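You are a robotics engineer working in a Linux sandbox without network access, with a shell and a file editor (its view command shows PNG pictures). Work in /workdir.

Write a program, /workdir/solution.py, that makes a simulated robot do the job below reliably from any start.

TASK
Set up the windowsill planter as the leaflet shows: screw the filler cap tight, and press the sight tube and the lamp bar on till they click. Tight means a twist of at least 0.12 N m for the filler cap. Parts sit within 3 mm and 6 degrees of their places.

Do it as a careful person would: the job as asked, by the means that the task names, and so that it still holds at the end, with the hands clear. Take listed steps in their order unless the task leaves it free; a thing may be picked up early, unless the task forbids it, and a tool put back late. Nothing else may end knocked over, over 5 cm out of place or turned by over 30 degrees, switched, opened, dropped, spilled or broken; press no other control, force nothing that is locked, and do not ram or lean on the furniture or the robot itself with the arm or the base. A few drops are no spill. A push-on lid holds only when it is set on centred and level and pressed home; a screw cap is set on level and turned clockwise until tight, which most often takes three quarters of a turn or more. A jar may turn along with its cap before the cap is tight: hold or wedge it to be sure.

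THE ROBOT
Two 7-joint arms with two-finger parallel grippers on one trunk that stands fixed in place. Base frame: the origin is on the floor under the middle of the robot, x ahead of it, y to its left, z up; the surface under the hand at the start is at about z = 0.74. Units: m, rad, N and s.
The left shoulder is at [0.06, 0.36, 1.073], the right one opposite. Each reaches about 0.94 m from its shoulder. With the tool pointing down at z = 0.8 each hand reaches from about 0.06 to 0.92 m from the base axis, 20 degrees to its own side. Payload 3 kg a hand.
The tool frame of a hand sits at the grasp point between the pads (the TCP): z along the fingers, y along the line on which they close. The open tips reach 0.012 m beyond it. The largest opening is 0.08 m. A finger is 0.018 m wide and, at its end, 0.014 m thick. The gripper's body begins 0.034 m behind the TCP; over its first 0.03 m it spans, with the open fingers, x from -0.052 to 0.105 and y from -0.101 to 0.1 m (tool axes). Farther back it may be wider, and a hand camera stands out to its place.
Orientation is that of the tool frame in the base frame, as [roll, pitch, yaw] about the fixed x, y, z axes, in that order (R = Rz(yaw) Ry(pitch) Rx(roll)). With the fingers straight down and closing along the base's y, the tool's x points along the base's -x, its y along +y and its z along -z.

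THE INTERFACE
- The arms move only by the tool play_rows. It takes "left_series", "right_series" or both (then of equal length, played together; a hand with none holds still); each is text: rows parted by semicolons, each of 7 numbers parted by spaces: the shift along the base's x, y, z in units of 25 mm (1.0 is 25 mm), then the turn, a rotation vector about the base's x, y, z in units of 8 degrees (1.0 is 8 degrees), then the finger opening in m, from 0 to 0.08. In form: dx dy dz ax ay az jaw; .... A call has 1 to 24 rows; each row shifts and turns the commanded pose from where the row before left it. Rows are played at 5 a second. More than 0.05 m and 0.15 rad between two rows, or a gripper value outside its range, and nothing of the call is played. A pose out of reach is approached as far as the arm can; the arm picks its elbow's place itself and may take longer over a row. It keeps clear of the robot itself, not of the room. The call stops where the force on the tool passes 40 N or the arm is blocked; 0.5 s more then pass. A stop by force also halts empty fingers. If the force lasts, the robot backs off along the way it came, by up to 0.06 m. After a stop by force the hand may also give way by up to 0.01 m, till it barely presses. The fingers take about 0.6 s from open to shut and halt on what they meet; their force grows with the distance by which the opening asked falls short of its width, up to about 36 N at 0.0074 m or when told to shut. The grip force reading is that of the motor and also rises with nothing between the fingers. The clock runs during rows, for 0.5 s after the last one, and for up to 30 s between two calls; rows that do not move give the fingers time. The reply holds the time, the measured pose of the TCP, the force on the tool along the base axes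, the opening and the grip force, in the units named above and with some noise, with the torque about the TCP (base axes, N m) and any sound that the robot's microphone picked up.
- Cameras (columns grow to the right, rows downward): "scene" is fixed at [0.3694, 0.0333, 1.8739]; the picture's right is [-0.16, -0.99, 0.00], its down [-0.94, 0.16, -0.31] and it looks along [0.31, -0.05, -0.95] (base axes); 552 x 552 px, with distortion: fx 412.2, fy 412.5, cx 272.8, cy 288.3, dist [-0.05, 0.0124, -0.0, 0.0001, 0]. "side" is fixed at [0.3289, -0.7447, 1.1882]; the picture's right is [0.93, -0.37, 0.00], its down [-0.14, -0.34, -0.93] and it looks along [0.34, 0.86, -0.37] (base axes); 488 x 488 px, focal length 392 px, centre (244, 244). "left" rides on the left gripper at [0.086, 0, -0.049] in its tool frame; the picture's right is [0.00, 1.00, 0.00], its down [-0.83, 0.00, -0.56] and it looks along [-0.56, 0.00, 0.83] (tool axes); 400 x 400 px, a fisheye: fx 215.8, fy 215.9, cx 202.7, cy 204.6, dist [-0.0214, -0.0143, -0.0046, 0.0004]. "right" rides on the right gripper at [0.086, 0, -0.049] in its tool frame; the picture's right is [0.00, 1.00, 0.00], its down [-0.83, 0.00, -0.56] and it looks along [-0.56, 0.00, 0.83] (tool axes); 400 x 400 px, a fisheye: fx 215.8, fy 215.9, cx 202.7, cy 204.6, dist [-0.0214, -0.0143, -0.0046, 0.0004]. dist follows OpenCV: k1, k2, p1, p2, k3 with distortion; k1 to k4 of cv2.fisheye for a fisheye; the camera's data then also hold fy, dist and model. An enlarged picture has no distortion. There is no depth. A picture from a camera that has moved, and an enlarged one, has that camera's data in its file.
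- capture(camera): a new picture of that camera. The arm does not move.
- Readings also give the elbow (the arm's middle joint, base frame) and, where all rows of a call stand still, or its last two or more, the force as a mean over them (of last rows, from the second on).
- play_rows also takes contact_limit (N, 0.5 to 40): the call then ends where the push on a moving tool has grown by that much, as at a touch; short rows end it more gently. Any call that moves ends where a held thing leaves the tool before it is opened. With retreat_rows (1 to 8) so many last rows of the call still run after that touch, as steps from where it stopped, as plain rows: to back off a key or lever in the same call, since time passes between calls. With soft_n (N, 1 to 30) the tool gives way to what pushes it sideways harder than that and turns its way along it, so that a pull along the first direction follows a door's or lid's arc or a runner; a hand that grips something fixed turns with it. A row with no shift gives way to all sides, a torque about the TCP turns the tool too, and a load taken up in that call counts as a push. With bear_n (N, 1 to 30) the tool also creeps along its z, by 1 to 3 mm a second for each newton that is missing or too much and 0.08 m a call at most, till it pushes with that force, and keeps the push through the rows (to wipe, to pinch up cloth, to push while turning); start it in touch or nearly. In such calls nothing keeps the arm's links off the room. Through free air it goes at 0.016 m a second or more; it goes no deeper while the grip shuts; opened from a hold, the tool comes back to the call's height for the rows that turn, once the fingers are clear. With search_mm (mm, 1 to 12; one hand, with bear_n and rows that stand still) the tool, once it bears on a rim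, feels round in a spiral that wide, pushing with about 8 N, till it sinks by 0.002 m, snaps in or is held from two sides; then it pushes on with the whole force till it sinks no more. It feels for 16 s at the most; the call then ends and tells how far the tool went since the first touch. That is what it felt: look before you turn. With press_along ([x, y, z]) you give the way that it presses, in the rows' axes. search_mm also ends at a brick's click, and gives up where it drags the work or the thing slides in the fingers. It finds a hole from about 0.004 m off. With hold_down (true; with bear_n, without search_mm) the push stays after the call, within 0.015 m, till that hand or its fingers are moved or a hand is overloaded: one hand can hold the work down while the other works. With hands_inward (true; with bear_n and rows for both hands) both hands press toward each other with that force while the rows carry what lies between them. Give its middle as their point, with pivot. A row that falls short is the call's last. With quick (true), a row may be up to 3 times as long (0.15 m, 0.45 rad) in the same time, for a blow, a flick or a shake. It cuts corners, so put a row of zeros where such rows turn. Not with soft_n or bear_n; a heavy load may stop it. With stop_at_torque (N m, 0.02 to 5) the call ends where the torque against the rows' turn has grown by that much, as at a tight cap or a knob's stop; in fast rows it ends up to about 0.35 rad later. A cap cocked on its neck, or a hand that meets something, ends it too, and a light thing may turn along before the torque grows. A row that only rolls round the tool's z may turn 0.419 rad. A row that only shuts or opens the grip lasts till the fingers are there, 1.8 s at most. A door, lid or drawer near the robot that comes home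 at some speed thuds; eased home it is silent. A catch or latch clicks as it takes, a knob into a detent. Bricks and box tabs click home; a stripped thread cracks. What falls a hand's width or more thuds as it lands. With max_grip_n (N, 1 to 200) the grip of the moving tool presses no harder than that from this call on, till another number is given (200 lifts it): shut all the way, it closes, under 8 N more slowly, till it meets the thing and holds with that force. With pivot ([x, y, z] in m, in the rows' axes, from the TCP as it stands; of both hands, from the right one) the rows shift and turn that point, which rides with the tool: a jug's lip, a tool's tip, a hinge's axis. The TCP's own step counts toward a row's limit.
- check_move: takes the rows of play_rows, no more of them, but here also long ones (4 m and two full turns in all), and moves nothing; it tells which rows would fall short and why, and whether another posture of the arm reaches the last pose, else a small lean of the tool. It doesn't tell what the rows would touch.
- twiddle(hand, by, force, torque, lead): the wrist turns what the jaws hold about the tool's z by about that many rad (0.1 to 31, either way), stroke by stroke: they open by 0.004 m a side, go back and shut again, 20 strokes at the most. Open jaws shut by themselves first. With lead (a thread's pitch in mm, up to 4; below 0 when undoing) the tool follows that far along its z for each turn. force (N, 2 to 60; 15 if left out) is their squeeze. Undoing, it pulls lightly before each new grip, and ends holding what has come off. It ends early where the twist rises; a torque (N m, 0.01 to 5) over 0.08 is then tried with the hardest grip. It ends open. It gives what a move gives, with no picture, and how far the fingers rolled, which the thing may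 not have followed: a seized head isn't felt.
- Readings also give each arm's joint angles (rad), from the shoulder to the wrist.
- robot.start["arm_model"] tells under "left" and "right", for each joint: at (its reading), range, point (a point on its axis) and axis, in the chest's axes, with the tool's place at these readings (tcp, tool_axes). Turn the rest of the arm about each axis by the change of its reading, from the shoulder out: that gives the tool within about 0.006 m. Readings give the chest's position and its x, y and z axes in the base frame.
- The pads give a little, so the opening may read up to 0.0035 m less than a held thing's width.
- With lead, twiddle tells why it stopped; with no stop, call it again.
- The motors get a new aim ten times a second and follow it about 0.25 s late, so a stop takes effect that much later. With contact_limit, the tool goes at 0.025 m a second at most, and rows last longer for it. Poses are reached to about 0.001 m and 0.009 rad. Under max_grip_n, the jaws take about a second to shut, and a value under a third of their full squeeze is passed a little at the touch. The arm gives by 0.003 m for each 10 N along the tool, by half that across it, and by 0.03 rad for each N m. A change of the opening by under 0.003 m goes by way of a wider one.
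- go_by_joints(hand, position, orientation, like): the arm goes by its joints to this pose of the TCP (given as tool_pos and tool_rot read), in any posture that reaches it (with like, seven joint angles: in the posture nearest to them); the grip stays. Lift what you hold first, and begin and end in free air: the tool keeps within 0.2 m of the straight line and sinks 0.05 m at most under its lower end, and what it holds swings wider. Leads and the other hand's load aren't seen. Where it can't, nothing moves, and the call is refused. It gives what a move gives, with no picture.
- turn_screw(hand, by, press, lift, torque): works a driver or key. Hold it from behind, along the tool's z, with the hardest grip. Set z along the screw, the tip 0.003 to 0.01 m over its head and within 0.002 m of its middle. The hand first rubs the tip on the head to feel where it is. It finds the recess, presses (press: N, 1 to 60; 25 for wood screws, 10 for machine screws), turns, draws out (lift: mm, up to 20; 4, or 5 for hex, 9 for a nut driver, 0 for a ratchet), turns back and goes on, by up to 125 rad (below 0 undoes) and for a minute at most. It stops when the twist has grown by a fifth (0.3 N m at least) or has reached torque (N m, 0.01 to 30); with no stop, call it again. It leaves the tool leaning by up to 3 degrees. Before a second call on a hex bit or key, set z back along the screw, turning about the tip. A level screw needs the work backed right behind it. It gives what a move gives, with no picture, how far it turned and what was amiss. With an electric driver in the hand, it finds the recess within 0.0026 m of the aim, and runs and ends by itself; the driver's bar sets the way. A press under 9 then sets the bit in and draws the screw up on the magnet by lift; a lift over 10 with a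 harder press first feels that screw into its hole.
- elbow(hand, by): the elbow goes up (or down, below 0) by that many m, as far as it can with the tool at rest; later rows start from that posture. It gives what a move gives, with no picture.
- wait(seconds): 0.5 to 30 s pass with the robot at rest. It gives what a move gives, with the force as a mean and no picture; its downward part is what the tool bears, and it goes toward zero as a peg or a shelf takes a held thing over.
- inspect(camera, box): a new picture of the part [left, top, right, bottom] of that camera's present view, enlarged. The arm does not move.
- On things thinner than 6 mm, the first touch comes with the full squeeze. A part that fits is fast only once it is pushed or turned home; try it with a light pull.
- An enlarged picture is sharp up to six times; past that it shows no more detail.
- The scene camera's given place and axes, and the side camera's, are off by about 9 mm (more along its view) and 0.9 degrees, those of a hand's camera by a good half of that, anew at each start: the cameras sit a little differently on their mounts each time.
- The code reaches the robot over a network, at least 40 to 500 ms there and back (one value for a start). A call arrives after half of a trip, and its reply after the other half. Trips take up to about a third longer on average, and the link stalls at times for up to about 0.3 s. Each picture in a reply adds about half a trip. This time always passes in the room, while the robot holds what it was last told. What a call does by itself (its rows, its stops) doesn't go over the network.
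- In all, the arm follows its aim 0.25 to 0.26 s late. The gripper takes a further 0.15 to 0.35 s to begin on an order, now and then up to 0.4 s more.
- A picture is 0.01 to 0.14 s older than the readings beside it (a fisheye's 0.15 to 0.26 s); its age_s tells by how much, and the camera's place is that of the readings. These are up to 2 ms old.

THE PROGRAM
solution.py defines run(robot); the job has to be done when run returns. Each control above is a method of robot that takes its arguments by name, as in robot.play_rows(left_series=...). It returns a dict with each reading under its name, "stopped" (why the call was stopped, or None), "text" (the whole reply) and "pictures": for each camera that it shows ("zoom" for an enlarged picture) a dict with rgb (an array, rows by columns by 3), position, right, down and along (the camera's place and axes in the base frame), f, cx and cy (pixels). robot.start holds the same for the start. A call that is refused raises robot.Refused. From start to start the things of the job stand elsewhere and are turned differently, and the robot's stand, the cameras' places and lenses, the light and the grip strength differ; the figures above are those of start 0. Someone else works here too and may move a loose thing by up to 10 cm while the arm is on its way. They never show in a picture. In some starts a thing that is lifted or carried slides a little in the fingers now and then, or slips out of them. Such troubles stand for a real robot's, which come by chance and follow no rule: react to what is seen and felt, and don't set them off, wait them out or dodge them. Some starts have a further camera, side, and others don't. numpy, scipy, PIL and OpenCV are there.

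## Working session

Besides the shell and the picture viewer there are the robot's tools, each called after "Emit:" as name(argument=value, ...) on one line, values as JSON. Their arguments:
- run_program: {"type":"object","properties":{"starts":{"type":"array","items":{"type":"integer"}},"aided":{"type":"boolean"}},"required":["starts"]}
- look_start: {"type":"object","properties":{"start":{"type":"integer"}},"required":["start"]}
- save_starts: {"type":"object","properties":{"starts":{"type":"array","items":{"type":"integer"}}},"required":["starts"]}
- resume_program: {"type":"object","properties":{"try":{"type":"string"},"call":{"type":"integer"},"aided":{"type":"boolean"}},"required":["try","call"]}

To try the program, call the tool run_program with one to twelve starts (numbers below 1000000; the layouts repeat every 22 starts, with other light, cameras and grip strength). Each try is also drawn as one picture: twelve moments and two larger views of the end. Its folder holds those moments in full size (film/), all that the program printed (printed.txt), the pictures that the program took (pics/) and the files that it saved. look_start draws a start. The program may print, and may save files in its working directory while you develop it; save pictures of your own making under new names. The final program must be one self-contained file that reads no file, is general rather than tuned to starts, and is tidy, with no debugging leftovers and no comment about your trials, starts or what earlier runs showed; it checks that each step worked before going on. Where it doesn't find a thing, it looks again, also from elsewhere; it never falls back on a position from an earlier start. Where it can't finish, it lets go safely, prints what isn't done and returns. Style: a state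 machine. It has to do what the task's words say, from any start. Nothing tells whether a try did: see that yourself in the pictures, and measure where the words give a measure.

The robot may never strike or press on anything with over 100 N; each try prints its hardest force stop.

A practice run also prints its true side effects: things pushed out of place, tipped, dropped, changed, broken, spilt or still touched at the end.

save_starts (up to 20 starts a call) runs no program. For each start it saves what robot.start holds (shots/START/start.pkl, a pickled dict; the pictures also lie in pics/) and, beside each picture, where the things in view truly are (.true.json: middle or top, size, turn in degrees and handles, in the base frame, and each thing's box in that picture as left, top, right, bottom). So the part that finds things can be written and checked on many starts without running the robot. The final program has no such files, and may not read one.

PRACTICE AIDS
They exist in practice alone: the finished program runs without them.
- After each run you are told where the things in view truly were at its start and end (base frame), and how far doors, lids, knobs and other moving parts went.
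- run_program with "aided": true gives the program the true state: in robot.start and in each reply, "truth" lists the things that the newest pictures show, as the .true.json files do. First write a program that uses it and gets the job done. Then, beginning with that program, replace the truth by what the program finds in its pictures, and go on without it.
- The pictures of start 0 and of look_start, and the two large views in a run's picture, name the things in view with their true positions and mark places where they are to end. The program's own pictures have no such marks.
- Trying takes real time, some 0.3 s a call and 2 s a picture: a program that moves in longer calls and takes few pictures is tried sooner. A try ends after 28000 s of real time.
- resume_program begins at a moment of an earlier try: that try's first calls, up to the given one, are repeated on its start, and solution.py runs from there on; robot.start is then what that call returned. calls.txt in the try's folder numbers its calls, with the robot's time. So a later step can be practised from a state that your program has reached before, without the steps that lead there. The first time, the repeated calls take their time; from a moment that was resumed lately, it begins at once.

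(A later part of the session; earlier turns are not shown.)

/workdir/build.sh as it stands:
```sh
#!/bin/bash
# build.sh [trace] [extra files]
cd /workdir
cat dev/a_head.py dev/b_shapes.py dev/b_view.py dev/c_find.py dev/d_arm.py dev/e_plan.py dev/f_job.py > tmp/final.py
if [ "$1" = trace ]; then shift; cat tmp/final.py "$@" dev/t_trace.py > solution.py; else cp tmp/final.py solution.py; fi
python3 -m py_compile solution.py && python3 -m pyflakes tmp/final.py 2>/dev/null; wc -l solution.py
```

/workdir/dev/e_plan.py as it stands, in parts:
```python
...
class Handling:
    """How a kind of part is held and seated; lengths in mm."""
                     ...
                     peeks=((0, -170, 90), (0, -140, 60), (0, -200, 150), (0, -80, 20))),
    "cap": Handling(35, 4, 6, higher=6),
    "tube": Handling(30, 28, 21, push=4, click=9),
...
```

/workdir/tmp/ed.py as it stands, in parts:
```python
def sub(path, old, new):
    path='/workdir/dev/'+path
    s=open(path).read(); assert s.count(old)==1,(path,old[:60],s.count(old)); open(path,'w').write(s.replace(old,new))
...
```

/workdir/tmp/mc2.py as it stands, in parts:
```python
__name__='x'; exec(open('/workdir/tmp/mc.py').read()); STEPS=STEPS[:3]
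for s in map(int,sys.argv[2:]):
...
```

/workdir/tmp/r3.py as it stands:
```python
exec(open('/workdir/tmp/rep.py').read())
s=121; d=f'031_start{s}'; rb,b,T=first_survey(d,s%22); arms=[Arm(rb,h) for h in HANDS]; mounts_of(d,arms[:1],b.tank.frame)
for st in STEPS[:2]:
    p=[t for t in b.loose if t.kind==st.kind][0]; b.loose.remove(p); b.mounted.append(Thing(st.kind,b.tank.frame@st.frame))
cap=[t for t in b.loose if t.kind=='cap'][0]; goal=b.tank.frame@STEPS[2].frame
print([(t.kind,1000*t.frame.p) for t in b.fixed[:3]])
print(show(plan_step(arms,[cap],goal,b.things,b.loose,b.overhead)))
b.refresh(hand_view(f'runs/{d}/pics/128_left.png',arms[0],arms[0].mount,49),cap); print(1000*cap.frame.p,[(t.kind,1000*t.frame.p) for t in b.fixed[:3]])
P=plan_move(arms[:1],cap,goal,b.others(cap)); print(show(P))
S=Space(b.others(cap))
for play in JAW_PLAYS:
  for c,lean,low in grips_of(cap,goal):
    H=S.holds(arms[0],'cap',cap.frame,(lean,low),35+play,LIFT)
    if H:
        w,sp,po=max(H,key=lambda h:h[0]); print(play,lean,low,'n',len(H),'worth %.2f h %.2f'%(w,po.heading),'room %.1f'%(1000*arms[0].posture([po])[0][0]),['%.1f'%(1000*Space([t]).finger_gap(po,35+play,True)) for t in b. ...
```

```bash
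cd /workdir; cat tmp/lib.py | head -40; sed -n 1,110p dev/b_view.py
```

```text
import pickle,glob,json,sys,time,os
os.chdir('/workdir'); sys.path.insert(0,'tmp')
from mont import mont
for _f in sorted(glob.glob('dev/[a-f]_*.py')): exec(compile(open(_f).read(),_f,'exec'))
np.set_printoptions(suppress=True,precision=2,linewidth=170)
SETS={22:'019',34:'020',36:'020',38:'020',43:'020'}
def data(s):
    D=pickle.load(open(f'runs/{SETS[s]}_start{s}/data.pkl','rb'))
    for d in D: d['pic']['rgb']=cv2.imdecode(d['jpg'],1)
    return D
def load(f):
    d=json.load(open(f[:-4]+'.json')); d['rgb']=cv2.imread(f)[:,:,::-1].copy(); return d
def kind_of(t): return t['name'].split()[-1]
def true_frame(t):
    f=upright(*t['centre'][:2],t['foot_top_z'][0],np.radians(t['yaw']))
    return f@Frame(vec(0,-.0126,0)) if kind_of(t)=='tank' else f
def draw(v,items,k=2):
    im=cv2.resize(v.rgb[:,:,::-1].astype(np.uint8),None,fx=k,fy=k,interpolation=cv2.INTER_CUBIC)
    for solids,f in items:
        for u in outline(v,solids,f)[1]: cv2.circle(im,tuple(np.round(((u+.5)*k-.5)*16).astype(int).tolist()),10,(0,255,255),-1,cv2.LINE_AA,4)
    return im
def views_of(ds,mount=np.zeros(6)):
    out=[]
    for d in ds:
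        v=View(d['pic'],mount); v.screens=[(s,Frame(*d['tool'])@BACKWARD) for s in finger_blocks(round(1000*d["width"]))+HAND_BODY]; out.append(v)
    return out
def calib(D,hand,show=False):
    tank=[true_frame(t) for t in D[0]['truth'] if kind_of(t)=='tank'][0]
    V=views_of([d for d in D if d['tag']=='cal' and d['hand']==hand]); S=SHAPES['tank']; fs=[]
    for v in V:
        f,sc=match(v,S,tank,each_of(freedoms(.02,.02,yaw=.05))); f,su=refine([v],S,f,freedoms(.01,.01,.01,.02,.02,.05)); fs.append(f)
    m=np.zeros(6); f,su=refine(V,S,fs[0].raised(TABLE-fs[0].p[2]) if 0 else upright(*fs[0].p[:2],TABLE,fs[0].yaw),freedoms(.02,.02,yaw=.05),fs,m)
    if show: print(hand,'mount',m*1000,'tank err',(f.p-tank.p)*1000,'yaw %.2f'%np.degrees(f.yaw),'sup %.2f'%su)
    return m,f,V
def mounts(s):
    fn=f'tmp/mount{s}.pkl'
    if not os.path.exists(fn):
        D=data(s); S=SHAPES['tank']; out={}
        tank=[true_frame(t) for t in D[0]['truth'] if kind_of(t)=='tank'][0]
        for h in HANDS:


# ---------------------------------------------------------------- measuring by outlines

MOUNT_SPREAD = vec(0.005, 0.005, 0.007, 0.012, 0.012, 0.012)


class View:
    """A picture and the place of its camera, corrected by what is known of the mount."""

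    def __init__(self, picture, mount=np.zeros(6)):
        self.rgb = np.asarray(picture["rgb"], np.float32)
        u, _, vt = np.linalg.svd(np.array([picture[key] for key in ("right", "down", "along")], float).T)
        self.given = Frame(vec(*picture["position"]), u @ vt)
        self.camera = self.given.nudged(mount)
        self.focal = vec(picture["f"], picture.get("fy", picture["f"]))
        self.centre = vec(picture["cx"], picture["cy"]) - 0.5
        self.size = vec(*self.rgb.shape[1::-1])
        self.fisheye = picture.get("model") == "fisheye"
        self.bend = vec(*picture.get("dist", np.zeros(5)))
        self.smooth = cv2.GaussianBlur(self.rgb, (0, 0), 0.8)
        self.screens, self.fields = [], {}

    def project(self, points):
        local = self.camera.into(points)
        if self.fisheye:
            side = np.linalg.norm(local[..., :2], axis=-1, keepdims=True) + 1e-12
            angle = np.arctan2(side, local[..., 2:])
            spread = np.polyval([*self.bend[3::-1], 1], np.minimum(angle, 1.5) ** 2)
            flat = local[..., :2] / side * angle * spread
        else:
            flat = local[..., :2] / np.maximum(local[..., 2:], 1e-3)
            square = np.minimum(np.sum(flat ** 2, -1, keepdims=True), 2)
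            flat = flat * np.polyval([*self.bend[[4, 1, 0]], 1], square)
        return flat * self.focal + self.centre

    def pixel(self, point):
        """The width of a pixel at a point."""
        return norm(point - self.camera.p) / self.focal[0]

    def at_height(self, point, z):
        """Where the line of sight to a point is at some height."""
        eye = self.camera.p
        return eye + (point - eye) * (z - eye[2]) / (point[2] - eye[2])

    def shows(self, pixels):
        inside = np.all((pixels > 3) & (pixels < self.size - 4), axis=-1)
        if self.fisheye:
            inside &= np.linalg.norm(pixels - self.centre, axis=-1) < 1.035 * self.focal[0]
        return inside

    def visible(self, points, margin=0.0015):
        """Which points are in the picture and not hidden."""
        seen = self.shows(self.project(points))
        for solid, frame in self.screens:
            seen[seen] = ~Shadow(solid, frame, self.camera).hides(points[seen], margin)
        return seen

    def box(self, points, margin):
        """A square within the picture that holds some points."""
        pixels = np.clip(self.project(points), 0, self.size - 1)
        side = min(np.ptp(pixels, axis=0).max() + 2 * margin, self.size.min() - 1)
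        corner = np.clip((pixels.min(0) + pixels.max(0) - side) / 2, 0, self.size - 1 - side)
        return [int(value) for value in (*corner, *corner + int(side))]

    def behind(self, things):
        """The same view, of which some things may hide a part."""
        view = copy.copy(self)
        view.screens = self.screens + [(solid, thing.frame) for thing in things for solid in BULK[thing.kind]]
        return view

    def redrawn(self, rgb):
        view = copy.copy(self)
        view.rgb, view.fields = np.float32(rgb), {}
        view.smooth = cv2.GaussianBlur(view.rgb, (0, 0), 0.8)
        return view

    def without(self, colour):
        """The same view with all shades of one colour made alike, so that shadows on it have no edges."""
        return self.redrawn(3 * (self.rgb - (self.rgb @ unit(colour))[..., None] * unit(colour)) + 60)

    def edge_field(self, blur):
        """Strength (0 to 1) and doubled direction of the edge at each pixel."""
        blur = 1.4 ** round(np.log(blur) / np.log(1.4))
        if blur not in self.fields:
            soft = cv2.GaussianBlur(self.rgb, (0, 0), blur)
            gx, gy = (cv2.Sobel(soft, -1, *order) * blur / 8 for order in ((1, 0), (0, 1)))
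            total = np.sum(gx * gx + gy * gy, 2) + (0.02 * (soft.mean(2) + 30)) ** 2
            self.fields[blur] = np.dstack([np.sum(gx * gx - gy * gy, 2), 2 * np.sum(gx * gy, 2)]) / total[..., None]
        return self.fields[blur]


def sample(image, pixels):
    pixels = pixels.astype(np.float32)
    return cv2.remap(image, pixels[..., 0], pixels[..., 1], cv2.INTER_LINEAR, borderMode=cv2.BORDER_REPLICATE)


class Shadow:
    """The convex patch that a solid covers as seen from a camera."""

    def __init__(self, solid, frame, camera):
        self.solid, self.frame, self.eye = solid, frame, camera.p
        self.points = frame.out(solid.points)
        rays = unit(self.points - self.eye)
        ahead = unit(rays.mean(0))
        across = unit(np.cross(ahead, vec(0.6, 0.79, 0.1)))
        flat = rays @ np.array([across, np.cross(ahead, across)]).T / np.maximum(rays @ ahead, 0.02)[:, None]
        self.rim = cv2.convexHull(flat.astype(np.float32), returnPoints=False)[:, 0]
        self.rays = rays[self.rim]
        walls = unit(np.cross(self.rays, np.roll(self.rays, -1, 0)))
```

```bash
cd /workdir; export OMP_NUM_THREADS=1; python3 - <<'E'
import sys; sys.path.insert(0,'/workdir/tmp')
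from ed import *
sub('e_plan.py','"cap": Handling(35, 4, 6, higher=6)','"cap": Handling(35, 4, 6, higher=7)')
E
./build.sh; cat tmp/mc2.py | head -50; (timeout 200 python3 tmp/r3.py > tmp/o1.txt 2>&1 &) ; timeout 200 python3 tmp/mc2.py 0:4 11 2>&1 | cut -c1-250 | tail -12; cat tmp/o1.txt | cut -c1-200
```

```text
2010 solution.py
__name__='x'; exec(open('/workdir/tmp/mc.py').read()); STEPS=STEPS[:3]
for s in map(int,sys.argv[2:]):
    for seed in range(*map(int,sys.argv[1].split(':'))):
        t0=time.time(); o=trial(s,seed); print(s,seed,'%.0fs'%(time.time()-t0),' '.join(o),flush=True)
11 0 14s capL+0.70(1.2)[yell 2.5]
11 1 14s capL+0.70(1.2)[yell 2.5]
11 2 12s capL+0.70(0.7)[yell 2.5]
11 3 14s capL+0.70(1.5)[yell 2.5]
[('leaflet', array([892.24,  82.96, 740.  ])), ('yellow tray', array([719.42, 399.54, 742.  ])), ('blue tray', array([ 718.83, -231.08,  742.  ]))]
cap left worth 1.14 h 2.44 lean 0.70 z 0.7682 open 49 -> h 1.05 seat room 25.0
[904.67 330.91 740.  ] [('leaflet', array([894.11,  84.16, 740.  ])), ('yellow tray', array([720.76, 405.7 , 742.  ])), ('blue tray', array([ 718.83, -231.08,  742.  ]))]
cap left worth 1.18 h 2.44 lean 0.70 z 0.7662 open 49 -> h 1.05 seat room 23.9
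14 0.7 -7 n 4 worth 1.04 h 2.44 room 23.9 ['8.9', '1000.0']
7 0.7 -7 n 4 worth 1.12 h 2.44 room 23.9 ['9.6', '1000.0']
```

Emit:
run_program(starts=[122,123,124,125,126,127,128,129,130,131,132,143])

```text
start 122: the program ran to its end; ended at 1047 s after 474 calls; force stops 0; side effects: none; picture: runs/033_start122/film.png
truly, at the start (base frame, m): planter tank middle [0.707, -0.015, 0.77], turned -90.0 degrees; level float middle [0.569, 0.024, 0.78], turned 116.0 degrees; planter deck middle [0.717, 0.363, 0.756], turned 0.0 degrees; net pot middle [0.507, 0.037, 0.761], turned 79.0 degrees; seedling middle [0.489, -0.289, 0.774], turned 51.0 degrees; seedling dome middle [0.571, -0.164, 0.772], turned 21.0 degrees; net pot middle [0.841, 0.081, 0.761], turned 131.0 degrees; seedling middle [0.444, -0.366, 0.774], turned 163.0 degrees; seedling dome middle [0.543, -0.067, 0.772], turned -143.0 degrees; net pot middle [0.693, 0.245, 0.765], turned 164.0 degrees; seedling middle [0.656, -0.313, 0.778], turned -177.0 degrees; seedling dome middle [0.829, -0.144, 0.772], turned 77.0 degrees; lamp post middle [0.837, -0.37, 0.845], turned -90.0 degrees; sight tube middle [0.6, 0.131, 0.765], turned -40.0 degrees; filler cap middle [0.479, 0.194, 0.748], turned -58.0 degrees; lamp bar middle [0.712, -0.396, 0.753], turned 0.0 degrees
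truly, at the end (base frame, m): planter tank middle [0.712, -0.014, 0.77], turned -90.0 degrees; level float middle [0.691, 0.111, 0.785], turned 167.0 degrees; planter deck middle [0.699, -0.013, 0.807], turned -90.0 degrees; net pot middle [0.692, -0.013, 0.794], turned 60.0 degrees; seedling middle [0.69, 0.056, 0.81], turned 111.0 degrees; seedling dome middle [0.69, 0.056, 0.837], turned 31.0 degrees; net pot middle [0.691, -0.083, 0.794], turned -159.0 degrees; seedling middle [0.691, -0.014, 0.81], turned -177.0 degrees; seedling dome middle [0.692, -0.084, 0.837], turned -142.0 degrees; net pot middle [0.69, 0.056, 0.794], turned 83.0 degrees; seedling middle [0.691, -0.084, 0.81], turned -137.0 degrees; seedling dome middle [0.692, -0.014, 0.837], turned -50.0 degrees; lamp post middle [0.769, -0.013, 0.847], turned -90.0 degrees; sight tube middle [0.691, 0.111, 0.83], turned -11.0 degrees; filler cap middle [0.691, -0.137, 0.813], turned -80.0 degrees; lamp bar middle [0.724, -0.014, 0.943], turned -89.0 degrees
The planter is set up.

start 123: the program ran to its end; ended at 995 s after 478 calls; force stops 0; side effects: none; picture: runs/033_start123/film.png
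truly, at the start (base frame, m): planter tank middle [0.657, 0.035, 0.77], turned -90.0 degrees; level float middle [0.52, 0.076, 0.78], turned -25.0 degrees; planter deck middle [0.667, 0.413, 0.756], turned 0.0 degrees; net pot middle [0.485, 0.169, 0.761], turned 63.0 degrees; seedling middle [0.524, -0.224, 0.778], turned -157.0 degrees; seedling dome middle [0.429, -0.235, 0.772], turned 102.0 degrees; net pot middle [0.557, 0.276, 0.765], turned -24.0 degrees; seedling middle [0.669, -0.178, 0.778], turned 34.0 degrees; seedling dome middle [0.527, -0.096, 0.772], turned -128.0 degrees; net pot middle [0.737, 0.308, 0.765], turned -99.0 degrees; seedling middle [0.588, -0.194, 0.778], turned 121.0 degrees; seedling dome middle [0.785, -0.196, 0.776], turned -159.0 degrees; lamp post middle [0.787, -0.32, 0.845], turned -90.0 degrees; sight tube middle [0.775, 0.031, 0.765], turned 179.0 degrees; filler cap middle [0.798, 0.117, 0.748], turned -36.0 degrees; lamp bar middle [0.662, -0.346, 0.753], turned 0.0 degrees
truly, at the end (base frame, m): planter tank middle [0.659, 0.032, 0.77], turned -90.0 degrees; level float middle [0.637, 0.156, 0.785], turned 15.0 degrees; planter deck middle [0.646, 0.032, 0.807], turned -90.0 degrees; net pot middle [0.638, 0.032, 0.794], turned 63.0 degrees; seedling middle [0.637, -0.038, 0.81], turned -126.0 degrees; seedling dome middle [0.64, 0.101, 0.837], turned 121.0 degrees; net pot middle [0.64, 0.102, 0.794], turned -104.0 degrees; seedling middle [0.64, 0.101, 0.81], turned 44.0 degrees; seedling dome middle [0.638, 0.033, 0.837], turned -128.0 degrees; net pot middle [0.638, -0.038, 0.794], turned -166.0 degrees; seedling middle [0.637, 0.033, 0.81], turned 92.0 degrees; seedling dome middle [0.638, -0.038, 0.837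], turned -149.0 degrees; lamp post middle [0.716, 0.032, 0.847], turned -90.0 degrees; sight tube middle [0.639, 0.156, 0.83], turned -31.0 degrees; filler cap middle [0.638, -0.092, 0.813], turned 28.0 degrees; lamp bar middle [0.671, 0.032, 0.943], turned -90.0 degrees
Setback: the pot is not where it was
The planter is set up.

start 124: the program ran to its end; ended at 1220 s after 635 calls; force stops 0; side effects: none; picture: runs/033_start124/film.png
truly, at the start (base frame, m): planter tank middle [0.757, 0.035, 0.77], turned -90.0 degrees; level float middle [0.565, -0.003, 0.78], turned -108.0 degrees; planter deck middle [0.759, 0.421, 0.756], turned 0.0 degrees; net pot middle [0.638, 0.032, 0.761], turned 86.0 degrees; seedling middle [0.639, -0.031, 0.774], turned -116.0 degrees; seedling dome middle [0.884, -0.025, 0.772], turned -111.0 degrees; net pot middle [0.568, 0.18, 0.761], turned -63.0 degrees; seedling middle [0.582, -0.095, 0.774], turned 54.0 degrees; seedling dome middle [0.502, -0.173, 0.772], turned 165.0 degrees; net pot middle [0.687, 0.266, 0.765], turned -27.0 degrees; seedling middle [0.645, -0.105, 0.774], turned 24.0 degrees; seedling dome middle [0.768, -0.226, 0.776], turned -117.0 degrees; lamp post middle [0.887, -0.32, 0.845], turned -90.0 degrees; sight tube middle [0.482, 0.203, 0.765], turned -147.0 degrees; filler cap middle [0.863, 0.179, 0.748], turned 85.0 degrees; lamp bar middle [0.762, -0.346, 0.753], turned 0.0 degrees
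truly, at the end (base frame, m): planter tank middle [0.741, 0.034, 0.77], turned -90.0 degrees; level float middle [0.722, 0.159, 0.785], turned -159.0 degrees; planter deck middle [0.73, 0.034, 0.807], turned -90.0 degrees; net pot middle [0.722, -0.036, 0.794], turned 55.0 degrees; seedling middle [0.723, 0.105, 0.81], turned -146.0 degrees; seedling dome middle [0.722, -0.036, 0.837], turned 169.0 degrees; net pot middle [0.722, 0.034, 0.794], turned -64.0 degrees; seedling middle [0.722, 0.035, 0.81], turned 75.0 degrees; seedling dome middle [0.722, 0.035, 0.837], turned -175.0 degrees; net pot middle [0.723, 0.104, 0.794], turned -98.0 degrees; seedling middle [0.721, -0.035, 0.81], turned -25.0 degrees; seedling dome middle [0.723, 0.105, 0.837], turned 83.0 degrees; lamp post middle [0.799, 0.034, 0.847], turned -90.0 degrees; sight tube middle [0.722, 0.158, 0.83], turned -147.0 degrees; filler cap middle [0.721, -0.09, 0.813], turned 112.0 degrees; lamp bar middle [0.753, 0.036, 0.943], turned -92.0 degrees
Setback: the pot is not where it was
Setback: the bar does not go in
The planter is set up.

start 125: the program ran to its end; ended at 911 s after 468 calls; force stops 0; side effects: none; picture: runs/033_start125/film.png
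truly, at the start (base frame, m): planter tank middle [0.649, 0.025, 0.77], turned -7.0 degrees; level float middle [0.518, 0.147, 0.78], turned 126.0 degrees; planter deck middle [0.667, 0.413, 0.756], turned 0.0 degrees; net pot middle [0.632, 0.272, 0.765], turned 136.0 degrees; seedling middle [0.375, -0.286, 0.774], turned -99.0 degrees; seedling dome middle [0.463, -0.155, 0.772], turned 126.0 degrees; net pot middle [0.764, 0.156, 0.761], turned -86.0 degrees; seedling middle [0.891, -0.341, 0.774], turned -143.0 degrees; seedling dome middle [0.884, -0.235, 0.772], turned 167.0 degrees; net pot middle [0.712, 0.287, 0.765], turned -40.0 degrees; seedling middle [0.686, -0.25, 0.778], turned -66.0 degrees; seedling dome middle [0.707, -0.187, 0.776], turned 170.0 degrees; lamp post middle [0.787, -0.32, 0.845], turned -90.0 degrees; sight tube middle [0.434, 0.232, 0.765], turned -36.0 degrees; filler cap middle [0.69, 0.155, 0.748], turned -21.0 degrees; lamp bar middle [0.662, -0.346, 0.753], turned 0.0 degrees
truly, at the end (base frame, m): planter tank middle [0.65, 0.027, 0.77], turned -8.0 degrees; level float middle [0.524, 0.024, 0.785], turned 68.0 degrees; planter deck middle [0.648, 0.015, 0.807], turned -8.0 degrees; net pot middle [0.717, -0.003, 0.794], turned 118.0 degrees; seedling middle [0.647, 0.007, 0.81], turned -107.0 degrees; seedling dome middle [0.578, 0.018, 0.837], turned 127.0 degrees; net pot middle [0.647, 0.006, 0.794], turned -144.0 degrees; seedling middle [0.717, -0.003, 0.81], turned -111.0 degrees; seedling dome middle [0.647, 0.006, 0.837], turned 179.0 degrees; net pot middle [0.579, 0.018, 0.794], turned -38.0 degrees; seedling middle [0.578, 0.018, 0.81], turned -75.0 degrees; seedling dome middle [0.717, -0.004, 0.837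], turned 172.0 degrees; lamp post middle [0.657, 0.084, 0.847], turned -98.0 degrees; sight tube middle [0.524, 0.025, 0.83], turned -53.0 degrees; filler cap middle [0.77, -0.009, 0.813], turned -53.0 degrees; lamp bar middle [0.651, 0.04, 0.943], turned -9.0 degrees
The planter is set up.

start 126: the program ran to its end; ended at 942 s after 490 calls; force stops 0; side effects: none; picture: runs/033_start126/film.png
truly, at the start (base frame, m): planter tank middle [0.657, 0.035, 0.77], turned -90.0 degrees; level float middle [0.582, 0.516, 0.78], turned 106.0 degrees; planter deck middle [0.655, 0.393, 0.756], turned -1.0 degrees; net pot middle [0.563, 0.297, 0.765], turned 79.0 degrees; seedling middle [0.413, -0.238, 0.774], turned 139.0 degrees; seedling dome middle [0.792, -0.22, 0.776], turned 93.0 degrees; net pot middle [0.656, 0.29, 0.765], turned -91.0 degrees; seedling middle [0.378, -0.151, 0.774], turned 159.0 degrees; seedling dome middle [0.475, -0.016, 0.772], turned -148.0 degrees; net pot middle [0.924, 0.298, 0.761], turned -180.0 degrees; seedling middle [0.788, -0.051, 0.774], turned -100.0 degrees; seedling dome middle [0.644, -0.221, 0.776], turned -10.0 degrees; lamp post middle [0.787, -0.32, 0.845], turned -90.0 degrees; sight tube middle [0.785, 0.049, 0.765], turned -83.0 degrees; filler cap middle [0.487, 0.092, 0.748], turned -88.0 degrees; lamp bar middle [0.662, -0.346, 0.753], turned 0.0 degrees
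truly, at the end (base frame, m): planter tank middle [0.659, 0.034, 0.77], turned -90.0 degrees; level float middle [0.638, 0.159, 0.785], turned -4.0 degrees; planter deck middle [0.646, 0.035, 0.807], turned -90.0 degrees; net pot middle [0.639, 0.034, 0.794], turned 69.0 degrees; seedling middle [0.639, -0.035, 0.81], turned 169.0 degrees; seedling dome middle [0.638, -0.037, 0.837], turned 93.0 degrees; net pot middle [0.638, 0.104, 0.794], turned -171.0 degrees; seedling middle [0.637, 0.104, 0.81], turned -171.0 degrees; seedling dome middle [0.639, 0.035, 0.837], turned -148.0 degrees; net pot middle [0.639, -0.036, 0.794], turned -18.0 degrees; seedling middle [0.638, 0.034, 0.81], turned 141.0 degrees; seedling dome middle [0.638, 0.104, 0.837], turned 10.0 degrees; lamp post middle [0.716, 0.034, 0.847], turned -90.0 degrees; sight tube middle [0.638, 0.159, 0.83], turned -72.0 degrees; filler cap middle [0.638, -0.089, 0.813], turned -81.0 degrees; lamp bar middle [0.671, 0.035, 0.943], turned -91.0 degrees
Setback: the bar is not between the pads
The planter is set up.

start 127: the program ran to its end; ended at 1097 s after 506 calls; force stops 0; side effects: none; picture: runs/033_start127/film.png
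truly, at the start (base frame, m): planter tank middle [0.714, 0.05, 0.77], turned -87.0 degrees; level float middle [0.863, 0.289, 0.784], turned 99.0 degrees; planter deck middle [0.717, 0.413, 0.756], turned 0.0 degrees; net pot middle [0.491, 0.103, 0.761], turned -29.0 degrees; seedling middle [0.566, -0.36, 0.778], turned 114.0 degrees; seedling dome middle [0.598, -0.234, 0.776], turned 45.0 degrees; net pot middle [0.572, 0.143, 0.761], turned -32.0 degrees; seedling middle [0.498, -0.282, 0.774], turned -3.0 degrees; seedling dome middle [0.512, -0.049, 0.772], turned -122.0 degrees; net pot middle [0.805, 0.31, 0.765], turned -90.0 degrees; seedling middle [0.847, 0.144, 0.774], turned -180.0 degrees; seedling dome middle [0.928, -0.272, 0.772], turned -48.0 degrees; lamp post middle [0.837, -0.32, 0.845], turned -90.0 degrees; sight tube middle [0.688, 0.316, 0.769], turned -7.0 degrees; filler cap middle [0.835, 0.075, 0.748], turned 2.0 degrees; lamp bar middle [0.712, -0.346, 0.753], turned 0.0 degrees
truly, at the end (base frame, m): planter tank middle [0.701, 0.047, 0.77], turned -86.0 degrees; level float middle [0.673, 0.171, 0.785], turned -178.0 degrees; planter deck middle [0.69, 0.047, 0.807], turned -86.0 degrees; net pot middle [0.682, 0.046, 0.794], turned -15.0 degrees; seedling middle [0.678, 0.115, 0.81], turned -172.0 degrees; seedling dome middle [0.678, 0.116, 0.837], turned 68.0 degrees; net pot middle [0.678, 0.116, 0.794], turned -109.0 degrees; seedling middle [0.681, 0.046, 0.81], turned 31.0 degrees; seedling dome middle [0.682, 0.045, 0.837], turned -118.0 degrees; net pot middle [0.687, -0.024, 0.794], turned -146.0 degrees; seedling middle [0.687, -0.025, 0.81], turned -36.0 degrees; seedling dome middle [0.688, -0.024, 0.837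], turned 47.0 degrees; lamp post middle [0.759, 0.052, 0.847], turned -86.0 degrees; sight tube middle [0.674, 0.17, 0.83], turned -12.0 degrees; filler cap middle [0.69, -0.078, 0.813], turned 94.0 degrees; lamp bar middle [0.714, 0.051, 0.943], turned -87.0 degrees
The planter is set up.

start 128: the program ran to its end; ended at 916 s after 449 calls; force stops 0; side effects: none; picture: runs/033_start128/film.png
truly, at the start (base frame, m): planter tank middle [0.657, 0.085, 0.77], turned -90.0 degrees; level float middle [0.878, 0.347, 0.78], turned 162.0 degrees; planter deck middle [0.642, 0.467, 0.756], turned -1.0 degrees; net pot middle [0.523, 0.134, 0.761], turned 172.0 degrees; seedling middle [0.46, -0.08, 0.774], turned -3.0 degrees; seedling dome middle [0.467, 0.042, 0.772], turned -162.0 degrees; net pot middle [0.454, 0.192, 0.761], turned -89.0 degrees; seedling middle [0.78, 0.05, 0.774], turned -32.0 degrees; seedling dome middle [0.411, -0.217, 0.772], turned -166.0 degrees; net pot middle [0.785, 0.215, 0.761], turned -40.0 degrees; seedling middle [0.517, -0.313, 0.778], turned -127.0 degrees; seedling dome middle [0.886, -0.193, 0.772], turned 147.0 degrees; lamp post middle [0.787, -0.27, 0.845], turned -90.0 degrees; sight tube middle [0.513, 0.372, 0.769], turned 56.0 degrees; filler cap middle [0.541, 0.312, 0.752], turned -36.0 degrees; lamp bar middle [0.662, -0.296, 0.753], turned 0.0 degrees
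truly, at the end (base frame, m): planter tank middle [0.658, 0.083, 0.77], turned -90.0 degrees; level float middle [0.639, 0.208, 0.785], turned 102.0 degrees; planter deck middle [0.646, 0.082, 0.807], turned -90.0 degrees; net pot middle [0.639, 0.152, 0.794], turned 93.0 degrees; seedling middle [0.638, 0.151, 0.81], turned 26.0 degrees; seedling dome middle [0.639, 0.082, 0.837], turned -154.0 degrees; net pot middle [0.639, 0.012, 0.794], turned -139.0 degrees; seedling middle [0.638, 0.013, 0.81], turned -61.0 degrees; seedling dome middle [0.639, 0.012, 0.837], turned -156.0 degrees; net pot middle [0.639, 0.082, 0.794], turned -50.0 degrees; seedling middle [0.639, 0.081, 0.81], turned -116.0 degrees; seedling dome middle [0.639, 0.151, 0.837], turned -173.0 degrees; lamp post middle [0.716, 0.083, 0.847], turned 90.0 degrees; sight tube middle [0.638, 0.206, 0.83], turned 46.0 degrees; filler cap middle [0.638, -0.042, 0.813], turned 12.0 degrees; lamp bar middle [0.671, 0.082, 0.943], turned -90.0 degrees
The planter is set up.

start 129: the program ran to its end; ended at 1056 s after 556 calls; force stops 0; side effects: none; picture: runs/033_start129/film.png
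truly, at the start (base frame, m): planter tank middle [0.657, 0.185, 0.77], turned -90.0 degrees; level float middle [0.527, 0.229, 0.78], turned 17.0 degrees; planter deck middle [0.667, 0.563, 0.756], turned 0.0 degrees; net pot middle [0.373, 0.395, 0.761], turned 137.0 degrees; seedling middle [0.392, -0.076, 0.774], turned 97.0 degrees; seedling dome middle [0.487, 0.121, 0.772], turned 130.0 degrees; net pot middle [0.778, 0.287, 0.761], turned -83.0 degrees; seedling middle [0.415, 0.0, 0.774], turned 151.0 degrees; seedling dome middle [0.639, -0.061, 0.776], turned -164.0 degrees; net pot middle [0.782, 0.454, 0.765], turned -145.0 degrees; seedling middle [0.544, 0.038, 0.774], turned 145.0 degrees; seedling dome middle [0.887, -0.113, 0.772], turned -73.0 degrees; lamp post middle [0.787, -0.17, 0.845], turned -90.0 degrees; sight tube middle [0.585, 0.425, 0.769], turned -154.0 degrees; filler cap middle [0.468, 0.297, 0.748], turned 146.0 degrees; lamp bar middle [0.662, -0.196, 0.753], turned 0.0 degrees
truly, at the end (base frame, m): planter tank middle [0.659, 0.183, 0.77], turned -89.0 degrees; level float middle [0.637, 0.307, 0.785], turned -52.0 degrees; planter deck middle [0.647, 0.182, 0.807], turned -89.0 degrees; net pot middle [0.639, 0.182, 0.794], turned 118.0 degrees; seedling middle [0.639, 0.182, 0.81], turned 128.0 degrees; seedling dome middle [0.639, 0.183, 0.837], turned 141.0 degrees; net pot middle [0.639, 0.251, 0.794], turned -162.0 degrees; seedling middle [0.639, 0.112, 0.81], turned 152.0 degrees; seedling dome middle [0.638, 0.251, 0.837], turned -142.0 degrees; net pot middle [0.64, 0.111, 0.794], turned 136.0 degrees; seedling middle [0.638, 0.252, 0.81], turned 96.0 degrees; seedling dome middle [0.639, 0.11, 0.837], turned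 -52.0 degrees; lamp post middle [0.717, 0.183, 0.847], turned -179.0 degrees; sight tube middle [0.638, 0.306, 0.83], turned -143.0 degrees; filler cap middle [0.641, 0.058, 0.813], turned 135.0 degrees; lamp bar middle [0.672, 0.184, 0.943], turned -90.0 degrees
Setback: stopped in row 4 (left hand): the force on the tool changed by as much as was asked; the commanded pose now lies on the row's line, as far along as the tool got
The planter is set up.

start 130: the program ran to its end; ended at 1163 s after 513 calls; force stops 0; side effects: none; picture: runs/033_start130/film.png
truly, at the start (base frame, m): planter tank middle [0.707, 0.135, 0.77], turned -90.0 degrees; level float middle [0.535, 0.19, 0.78], turned -129.0 degrees; planter deck middle [0.711, 0.517, 0.756], turned 0.0 degrees; net pot middle [0.508, 0.303, 0.761], turned -136.0 degrees; seedling middle [0.467, -0.04, 0.774], turned -22.0 degrees; seedling dome middle [0.585, 0.033, 0.772], turned -154.0 degrees; net pot middle [0.591, 0.275, 0.761], turned 173.0 degrees; seedling middle [0.838, 0.087, 0.774], turned -111.0 degrees; seedling dome middle [0.929, -0.26, 0.772], turned 134.0 degrees; net pot middle [0.839, 0.213, 0.761], turned -151.0 degrees; seedling middle [0.828, -0.159, 0.778], turned 3.0 degrees; seedling dome middle [0.746, -0.128, 0.776], turned -121.0 degrees; lamp post middle [0.837, -0.22, 0.845], turned -90.0 degrees; sight tube middle [0.828, 0.282, 0.765], turned 100.0 degrees; filler cap middle [0.829, 0.385, 0.752], turned 163.0 degrees; lamp bar middle [0.712, -0.246, 0.753], turned 0.0 degrees
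truly, at the end (base frame, m): planter tank middle [0.709, 0.133, 0.77], turned -89.0 degrees; level float middle [0.688, 0.258, 0.785], turned 161.0 degrees; planter deck middle [0.698, 0.134, 0.807], turned -90.0 degrees; net pot middle [0.691, 0.064, 0.794], turned 164.0 degrees; seedling middle [0.687, 0.203, 0.81], turned -42.0 degrees; seedling dome middle [0.689, 0.134, 0.837], turned -144.0 degrees; net pot middle [0.689, 0.133, 0.794], turned 164.0 degrees; seedling middle [0.691, 0.064, 0.81], turned 29.0 degrees; seedling dome middle [0.692, 0.063, 0.837], turned -137.0 degrees; net pot middle [0.689, 0.203, 0.794], turned -91.0 degrees; seedling middle [0.689, 0.133, 0.81], turned 73.0 degrees; seedling dome middle [0.69, 0.203, 0.837], turned -122.0 degrees; lamp post middle [0.767, 0.134, 0.847], turned 91.0 degrees; sight tube middle [0.689, 0.258, 0.83], turned 39.0 degrees; filler cap middle [0.691, 0.01, 0.813], turned 176.0 degrees; lamp bar middle [0.722, 0.134, 0.943], turned -90.0 degrees
The planter is set up.

start 131: the program ran to its end; ended at 526 s after 204 calls; force stops 0; side effects: none; picture: runs/033_start131/film.png
truly, at the start (base frame, m): planter tank middle [0.641, -0.025, 0.77], turned -3.0 degrees; level float middle [0.508, 0.096, 0.78], turned 179.0 degrees; planter deck middle [0.652, 0.463, 0.756], turned -3.0 degrees; net pot middle [0.641, 0.107, 0.761], turned 92.0 degrees; seedling middle [0.52, -0.308, 0.778], turned 96.0 degrees; seedling dome middle [0.546, -0.199, 0.776], turned 136.0 degrees; net pot middle [0.669, 0.336, 0.765], turned 35.0 degrees; seedling middle [0.451, -0.032, 0.774], turned 105.0 degrees; seedling dome middle [0.403, -0.188, 0.772], turned 169.0 degrees; net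 pot middle [0.461, 0.214, 0.761], turned 160.0 degrees; seedling middle [0.66, -0.141, 0.774], turned -176.0 degrees; seedling dome middle [0.885, -0.285, 0.772], turned -148.0 degrees; lamp post middle [0.787, -0.32, 0.845], turned -90.0 degrees; sight tube middle [0.721, 0.102, 0.765], turned -171.0 degrees; filler cap middle [0.586, 0.208, 0.748], turned 170.0 degrees; lamp bar middle [0.662, -0.346, 0.753], turned 0.0 degrees
truly, at the end (base frame, m): planter tank middle [0.641, -0.025, 0.77], turned -3.0 degrees; level float middle [0.515, -0.04, 0.785], turned 136.0 degrees; planter deck middle [0.652, 0.433, 0.756], turned -3.0 degrees; net pot middle [0.641, 0.107, 0.761], turned 92.0 degrees; seedling middle [0.52, -0.308, 0.778], turned 96.0 degrees; seedling dome middle [0.546, -0.199, 0.776], turned 136.0 degrees; net pot middle [0.669, 0.336, 0.765], turned 35.0 degrees; seedling middle [0.451, -0.032, 0.774], turned 105.0 degrees; seedling dome middle [0.403, -0.188, 0.772], turned 169.0 degrees; net pot middle [0.461, 0.214, 0.761], turned 160.0 degrees; seedling middle [0.66, -0.141, 0.774], turned -176.0 degrees; seedling dome middle [0.885, -0.285, 0.772], turned -148.0 degrees; lamp post middle [0.787, -0.32, 0.845], turned -90.0 degrees; sight tube middle [0.721, 0.102, 0.765], turned -171.0 degrees; filler cap middle [0.586, 0.208, 0.748], turned 170.0 degrees; lamp bar middle [0.662, -0.346, 0.753], turned 0.0 degrees
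Setback: the deck is not where it was
Setback: the deck is not where it was
Setback: the deck is not where it was
Setback: the deck is not where it was
Setback: the deck is not where it was
Setback: the deck is not where it was
Setback: the deck is not where it was
Setback: the deck is not where it was
Not done: seat the deck, seat the cap, seat the tube, seat the pot, seat the pot, seat the pot, seat the seedling, seat the seedling, seat the seedling, seat the dome, seat the dome, seat the dome, seat the post, seat the bar, tighten the cap

start 132: the program ran to its end; ended at 916 s after 497 calls; force stops 0; side effects: none; picture: runs/033_start132/film.png
truly, at the start (base frame, m): planter tank middle [0.725, 0.138, 0.77], turned -94.0 degrees; level float middle [0.505, 0.265, 0.78], turned -18.0 degrees; planter deck middle [0.724, 0.553, 0.756], turned 0.0 degrees; net pot middle [0.499, 0.052, 0.761], turned 93.0 degrees; seedling middle [0.587, 0.045, 0.774], turned -145.0 degrees; seedling dome middle [0.617, -0.097, 0.776], turned -90.0 degrees; net pot middle [0.601, 0.274, 0.761], turned 10.0 degrees; seedling middle [0.838, 0.076, 0.774], turned 99.0 degrees; seedling dome middle [0.731, -0.112, 0.776], turned 16.0 degrees; net pot middle [0.852, 0.44, 0.765], turned -151.0 degrees; seedling middle [0.487, -0.198, 0.774], turned 33.0 degrees; seedling dome middle [0.945, -0.181, 0.772], turned -31.0 degrees; lamp post middle [0.837, -0.22, 0.845], turned -90.0 degrees; sight tube middle [0.717, 0.453, 0.769], turned 141.0 degrees; filler cap middle [0.849, 0.278, 0.748], turned 71.0 degrees; lamp bar middle [0.712, -0.246, 0.753], turned 0.0 degrees
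truly, at the end (base frame, m): planter tank middle [0.728, 0.137, 0.77], turned -93.0 degrees; level float middle [0.715, 0.262, 0.785], turned -101.0 degrees; planter deck middle [0.716, 0.136, 0.807], turned -93.0 degrees; net pot middle [0.708, 0.137, 0.794], turned 100.0 degrees; seedling middle [0.704, 0.067, 0.81], turned -169.0 degrees; seedling dome middle [0.709, 0.138, 0.837], turned -74.0 degrees; net pot middle [0.713, 0.206, 0.794], turned -74.0 degrees; seedling middle [0.708, 0.138, 0.81], turned -105.0 degrees; seedling dome middle [0.713, 0.207, 0.837], turned 33.0 degrees; net pot middle [0.704, 0.067, 0.794], turned -85.0 degrees; seedling middle [0.712, 0.207, 0.81], turned 10.0 degrees; seedling dome middle [0.703, 0.067, 0.837], turned 56.0 degrees; lamp post middle [0.785, 0.133, 0.847], turned 87.0 degrees; sight tube middle [0.715, 0.261, 0.83], turned 128.0 degrees; filler cap middle [0.7, 0.013, 0.813], turned 75.0 degrees; lamp bar middle [0.74, 0.135, 0.943], turned -93.0 degrees
The planter is set up.

start 143: the program ran to its end; ended at 1042 s after 476 calls; force stops 0; side effects: none; picture: runs/033_start143/film.png
truly, at the start (base frame, m): planter tank middle [0.707, 0.085, 0.77], turned -90.0 degrees; level float middle [0.813, 0.202, 0.78], turned -78.0 degrees; planter deck middle [0.717, 0.463, 0.756], turned 0.0 degrees; net pot middle [0.442, 0.296, 0.761], turned 64.0 degrees; seedling middle [0.551, -0.065, 0.774], turned 144.0 degrees; seedling dome middle [0.814, -0.164, 0.776], turned 1.0 degrees; net pot middle [0.563, 0.22, 0.761], turned 25.0 degrees; seedling middle [0.85, 0.095, 0.774], turned -123.0 degrees; seedling dome middle [0.72, -0.189, 0.776], turned -40.0 degrees; net pot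 middle [0.765, 0.329, 0.765], turned 131.0 degrees; seedling middle [0.57, -0.313, 0.778], turned -88.0 degrees; seedling dome middle [0.824, -0.05, 0.772], turned 5.0 degrees; lamp post middle [0.837, -0.27, 0.845], turned -90.0 degrees; sight tube middle [0.571, 0.098, 0.765], turned -126.0 degrees; filler cap middle [0.905, 0.331, 0.748], turned -179.0 degrees; lamp bar middle [0.712, -0.296, 0.753], turned 0.0 degrees
truly, at the end (base frame, m): planter tank middle [0.708, 0.083, 0.77], turned -91.0 degrees; level float middle [0.691, 0.208, 0.785], turned -159.0 degrees; planter deck middle [0.696, 0.083, 0.807], turned -91.0 degrees; net pot middle [0.688, 0.083, 0.794], turned 53.0 degrees; seedling middle [0.687, 0.014, 0.81], turned 162.0 degrees; seedling dome middle [0.686, 0.015, 0.837], turned -78.0 degrees; net pot middle [0.69, 0.153, 0.794], turned -46.0 degrees; seedling middle [0.687, 0.083, 0.81], turned 56.0 degrees; seedling dome middle [0.691, 0.154, 0.837], turned 159.0 degrees; net pot middle [0.687, 0.014, 0.794], turned 59.0 degrees; seedling middle [0.69, 0.153, 0.81], turned -59.0 degrees; seedling dome middle [0.689, 0.082, 0.837], turned 14.0 degrees; lamp post middle [0.766, 0.081, 0.847], turned -91.0 degrees; sight tube middle [0.691, 0.207, 0.83], turned -117.0 degrees; filler cap middle [0.686, -0.041, 0.813], turned 107.0 degrees; lamp bar middle [0.721, 0.083, 0.943], turned -92.0 degrees
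Setback: the dome is not where it was
The planter is set up.
```

```bash
cd /workdir; cp solution.py tmp/solution_033.py; rm -rf tmp/dev_033; cp -r dev tmp/dev_033; ls runs/033_start131/pics/*.png | xargs -n1 basename | tr '\n' ' ' | cut -c1-1500; echo; sed -n 66,100p runs/033_start131/calls.txt | cut -c1-110
```

```text
000_left.png 000_right.png 000_scene.png 000_side.png 004_scene.png 005_zoom.png 006_zoom.png 007_zoom.png 008_zoom.png 009_zoom.png 010_zoom.png 013_left.png 015_left.png 018_left.png 020_left.png 023_left.png 025_left.png 028_left.png 034_right.png 036_right.png 039_right.png 041_right.png 044_right.png 046_right.png 049_right.png 053_right.png 056_right.png 058_zoom.png 068_right.png 070_zoom.png 079_zoom.png 082_right.png 086_left.png 088_left.png 092_scene.png 093_zoom.png 094_zoom.png 095_zoom.png 096_zoom.png 097_zoom.png 098_zoom.png 101_right.png 104_left.png 107_left.png 109_left.png 112_scene.png 113_zoom.png 114_zoom.png 115_zoom.png 116_zoom.png 117_zoom.png 118_zoom.png 121_right.png 124_left.png 128_left.png 130_left.png 135_scene.png 136_zoom.png 137_zoom.png 138_zoom.png 139_zoom.png 140_zoom.png 141_zoom.png 144_right.png 147_left.png 150_left.png 152_left.png 155_scene.png 156_zoom.png 157_zoom.png 158_zoom.png 159_zoom.png 160_zoom.png 161_zoom.png 164_right.png 167_left.png 170_left.png 172_left.png 175_scene.png 176_zoom.png 177_zoom.png 178_zoom.png 179_zoom.png 180_zoom.png 181_zoom.png 183_right.png 187_left.png 191_left.png 193_left.png 197_scene.png 198_zoom.png 199_zoom.png 200_zoom.png 201_zoom.png 202_zoom.png 203_zoom.png 205_right.png 209_left.png 211_left.png 214_left.png 219_scene.png 220_zoom.png 221_zoom.png 222_zoom.png 223_zoom.png 224_zoom.png 225_zoom.png 227_right.png 231_left.png 233_left.png 235_left.png 

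66 152.0 s capture
67 157.0 s play_rows
68 161.6 s play_rows
69 161.7 s capture
70 165.2 s play_rows
71 165.2 s capture
72 167.0 s play_rows
73 170.8 s play_rows
74 170.9 s capture
75 171.0 s inspect
76 171.2 s inspect
77 171.3 s inspect
78 171.4 s inspect
79 171.5 s inspect
80 171.6 s inspect
81 188.7 s play_rows
82 188.8 s capture
83 193.3 s play_rows
84 197.3 s play_rows
85 197.4 s capture
86 207.6 s play_rows
87 207.6 s capture
88 211.0 s play_rows
89 211.1 s capture
90 213.0 s play_rows
91 216.8 s play_rows
92 216.9 s capture
93 217.0 s inspect
94 217.1 s inspect
95 217.2 s inspect
96 217.3 s inspect
97 217.3 s inspect
98 217.4 s inspect
99 234.1 s play_rows
100 234.2 s capture
```

```bash
cd /workdir; python3 - <<'E'
from PIL import Image
d='runs/033_start131/pics/'
fs=[d+f for f in '086_left.png 088_left.png 092_scene.png 104_left.png 107_left.png 109_left.png'.split()]
ims=[Image.open(f).convert('RGB').resize((520,520)) for f in fs]
W=Image.new('RGB',(1560,1040))
for i,im in enumerate(ims): W.paste(im,(520*(i%3),520*(i//3)))
W.save('tmp/v.png')
E
```

```text
(no output)
```

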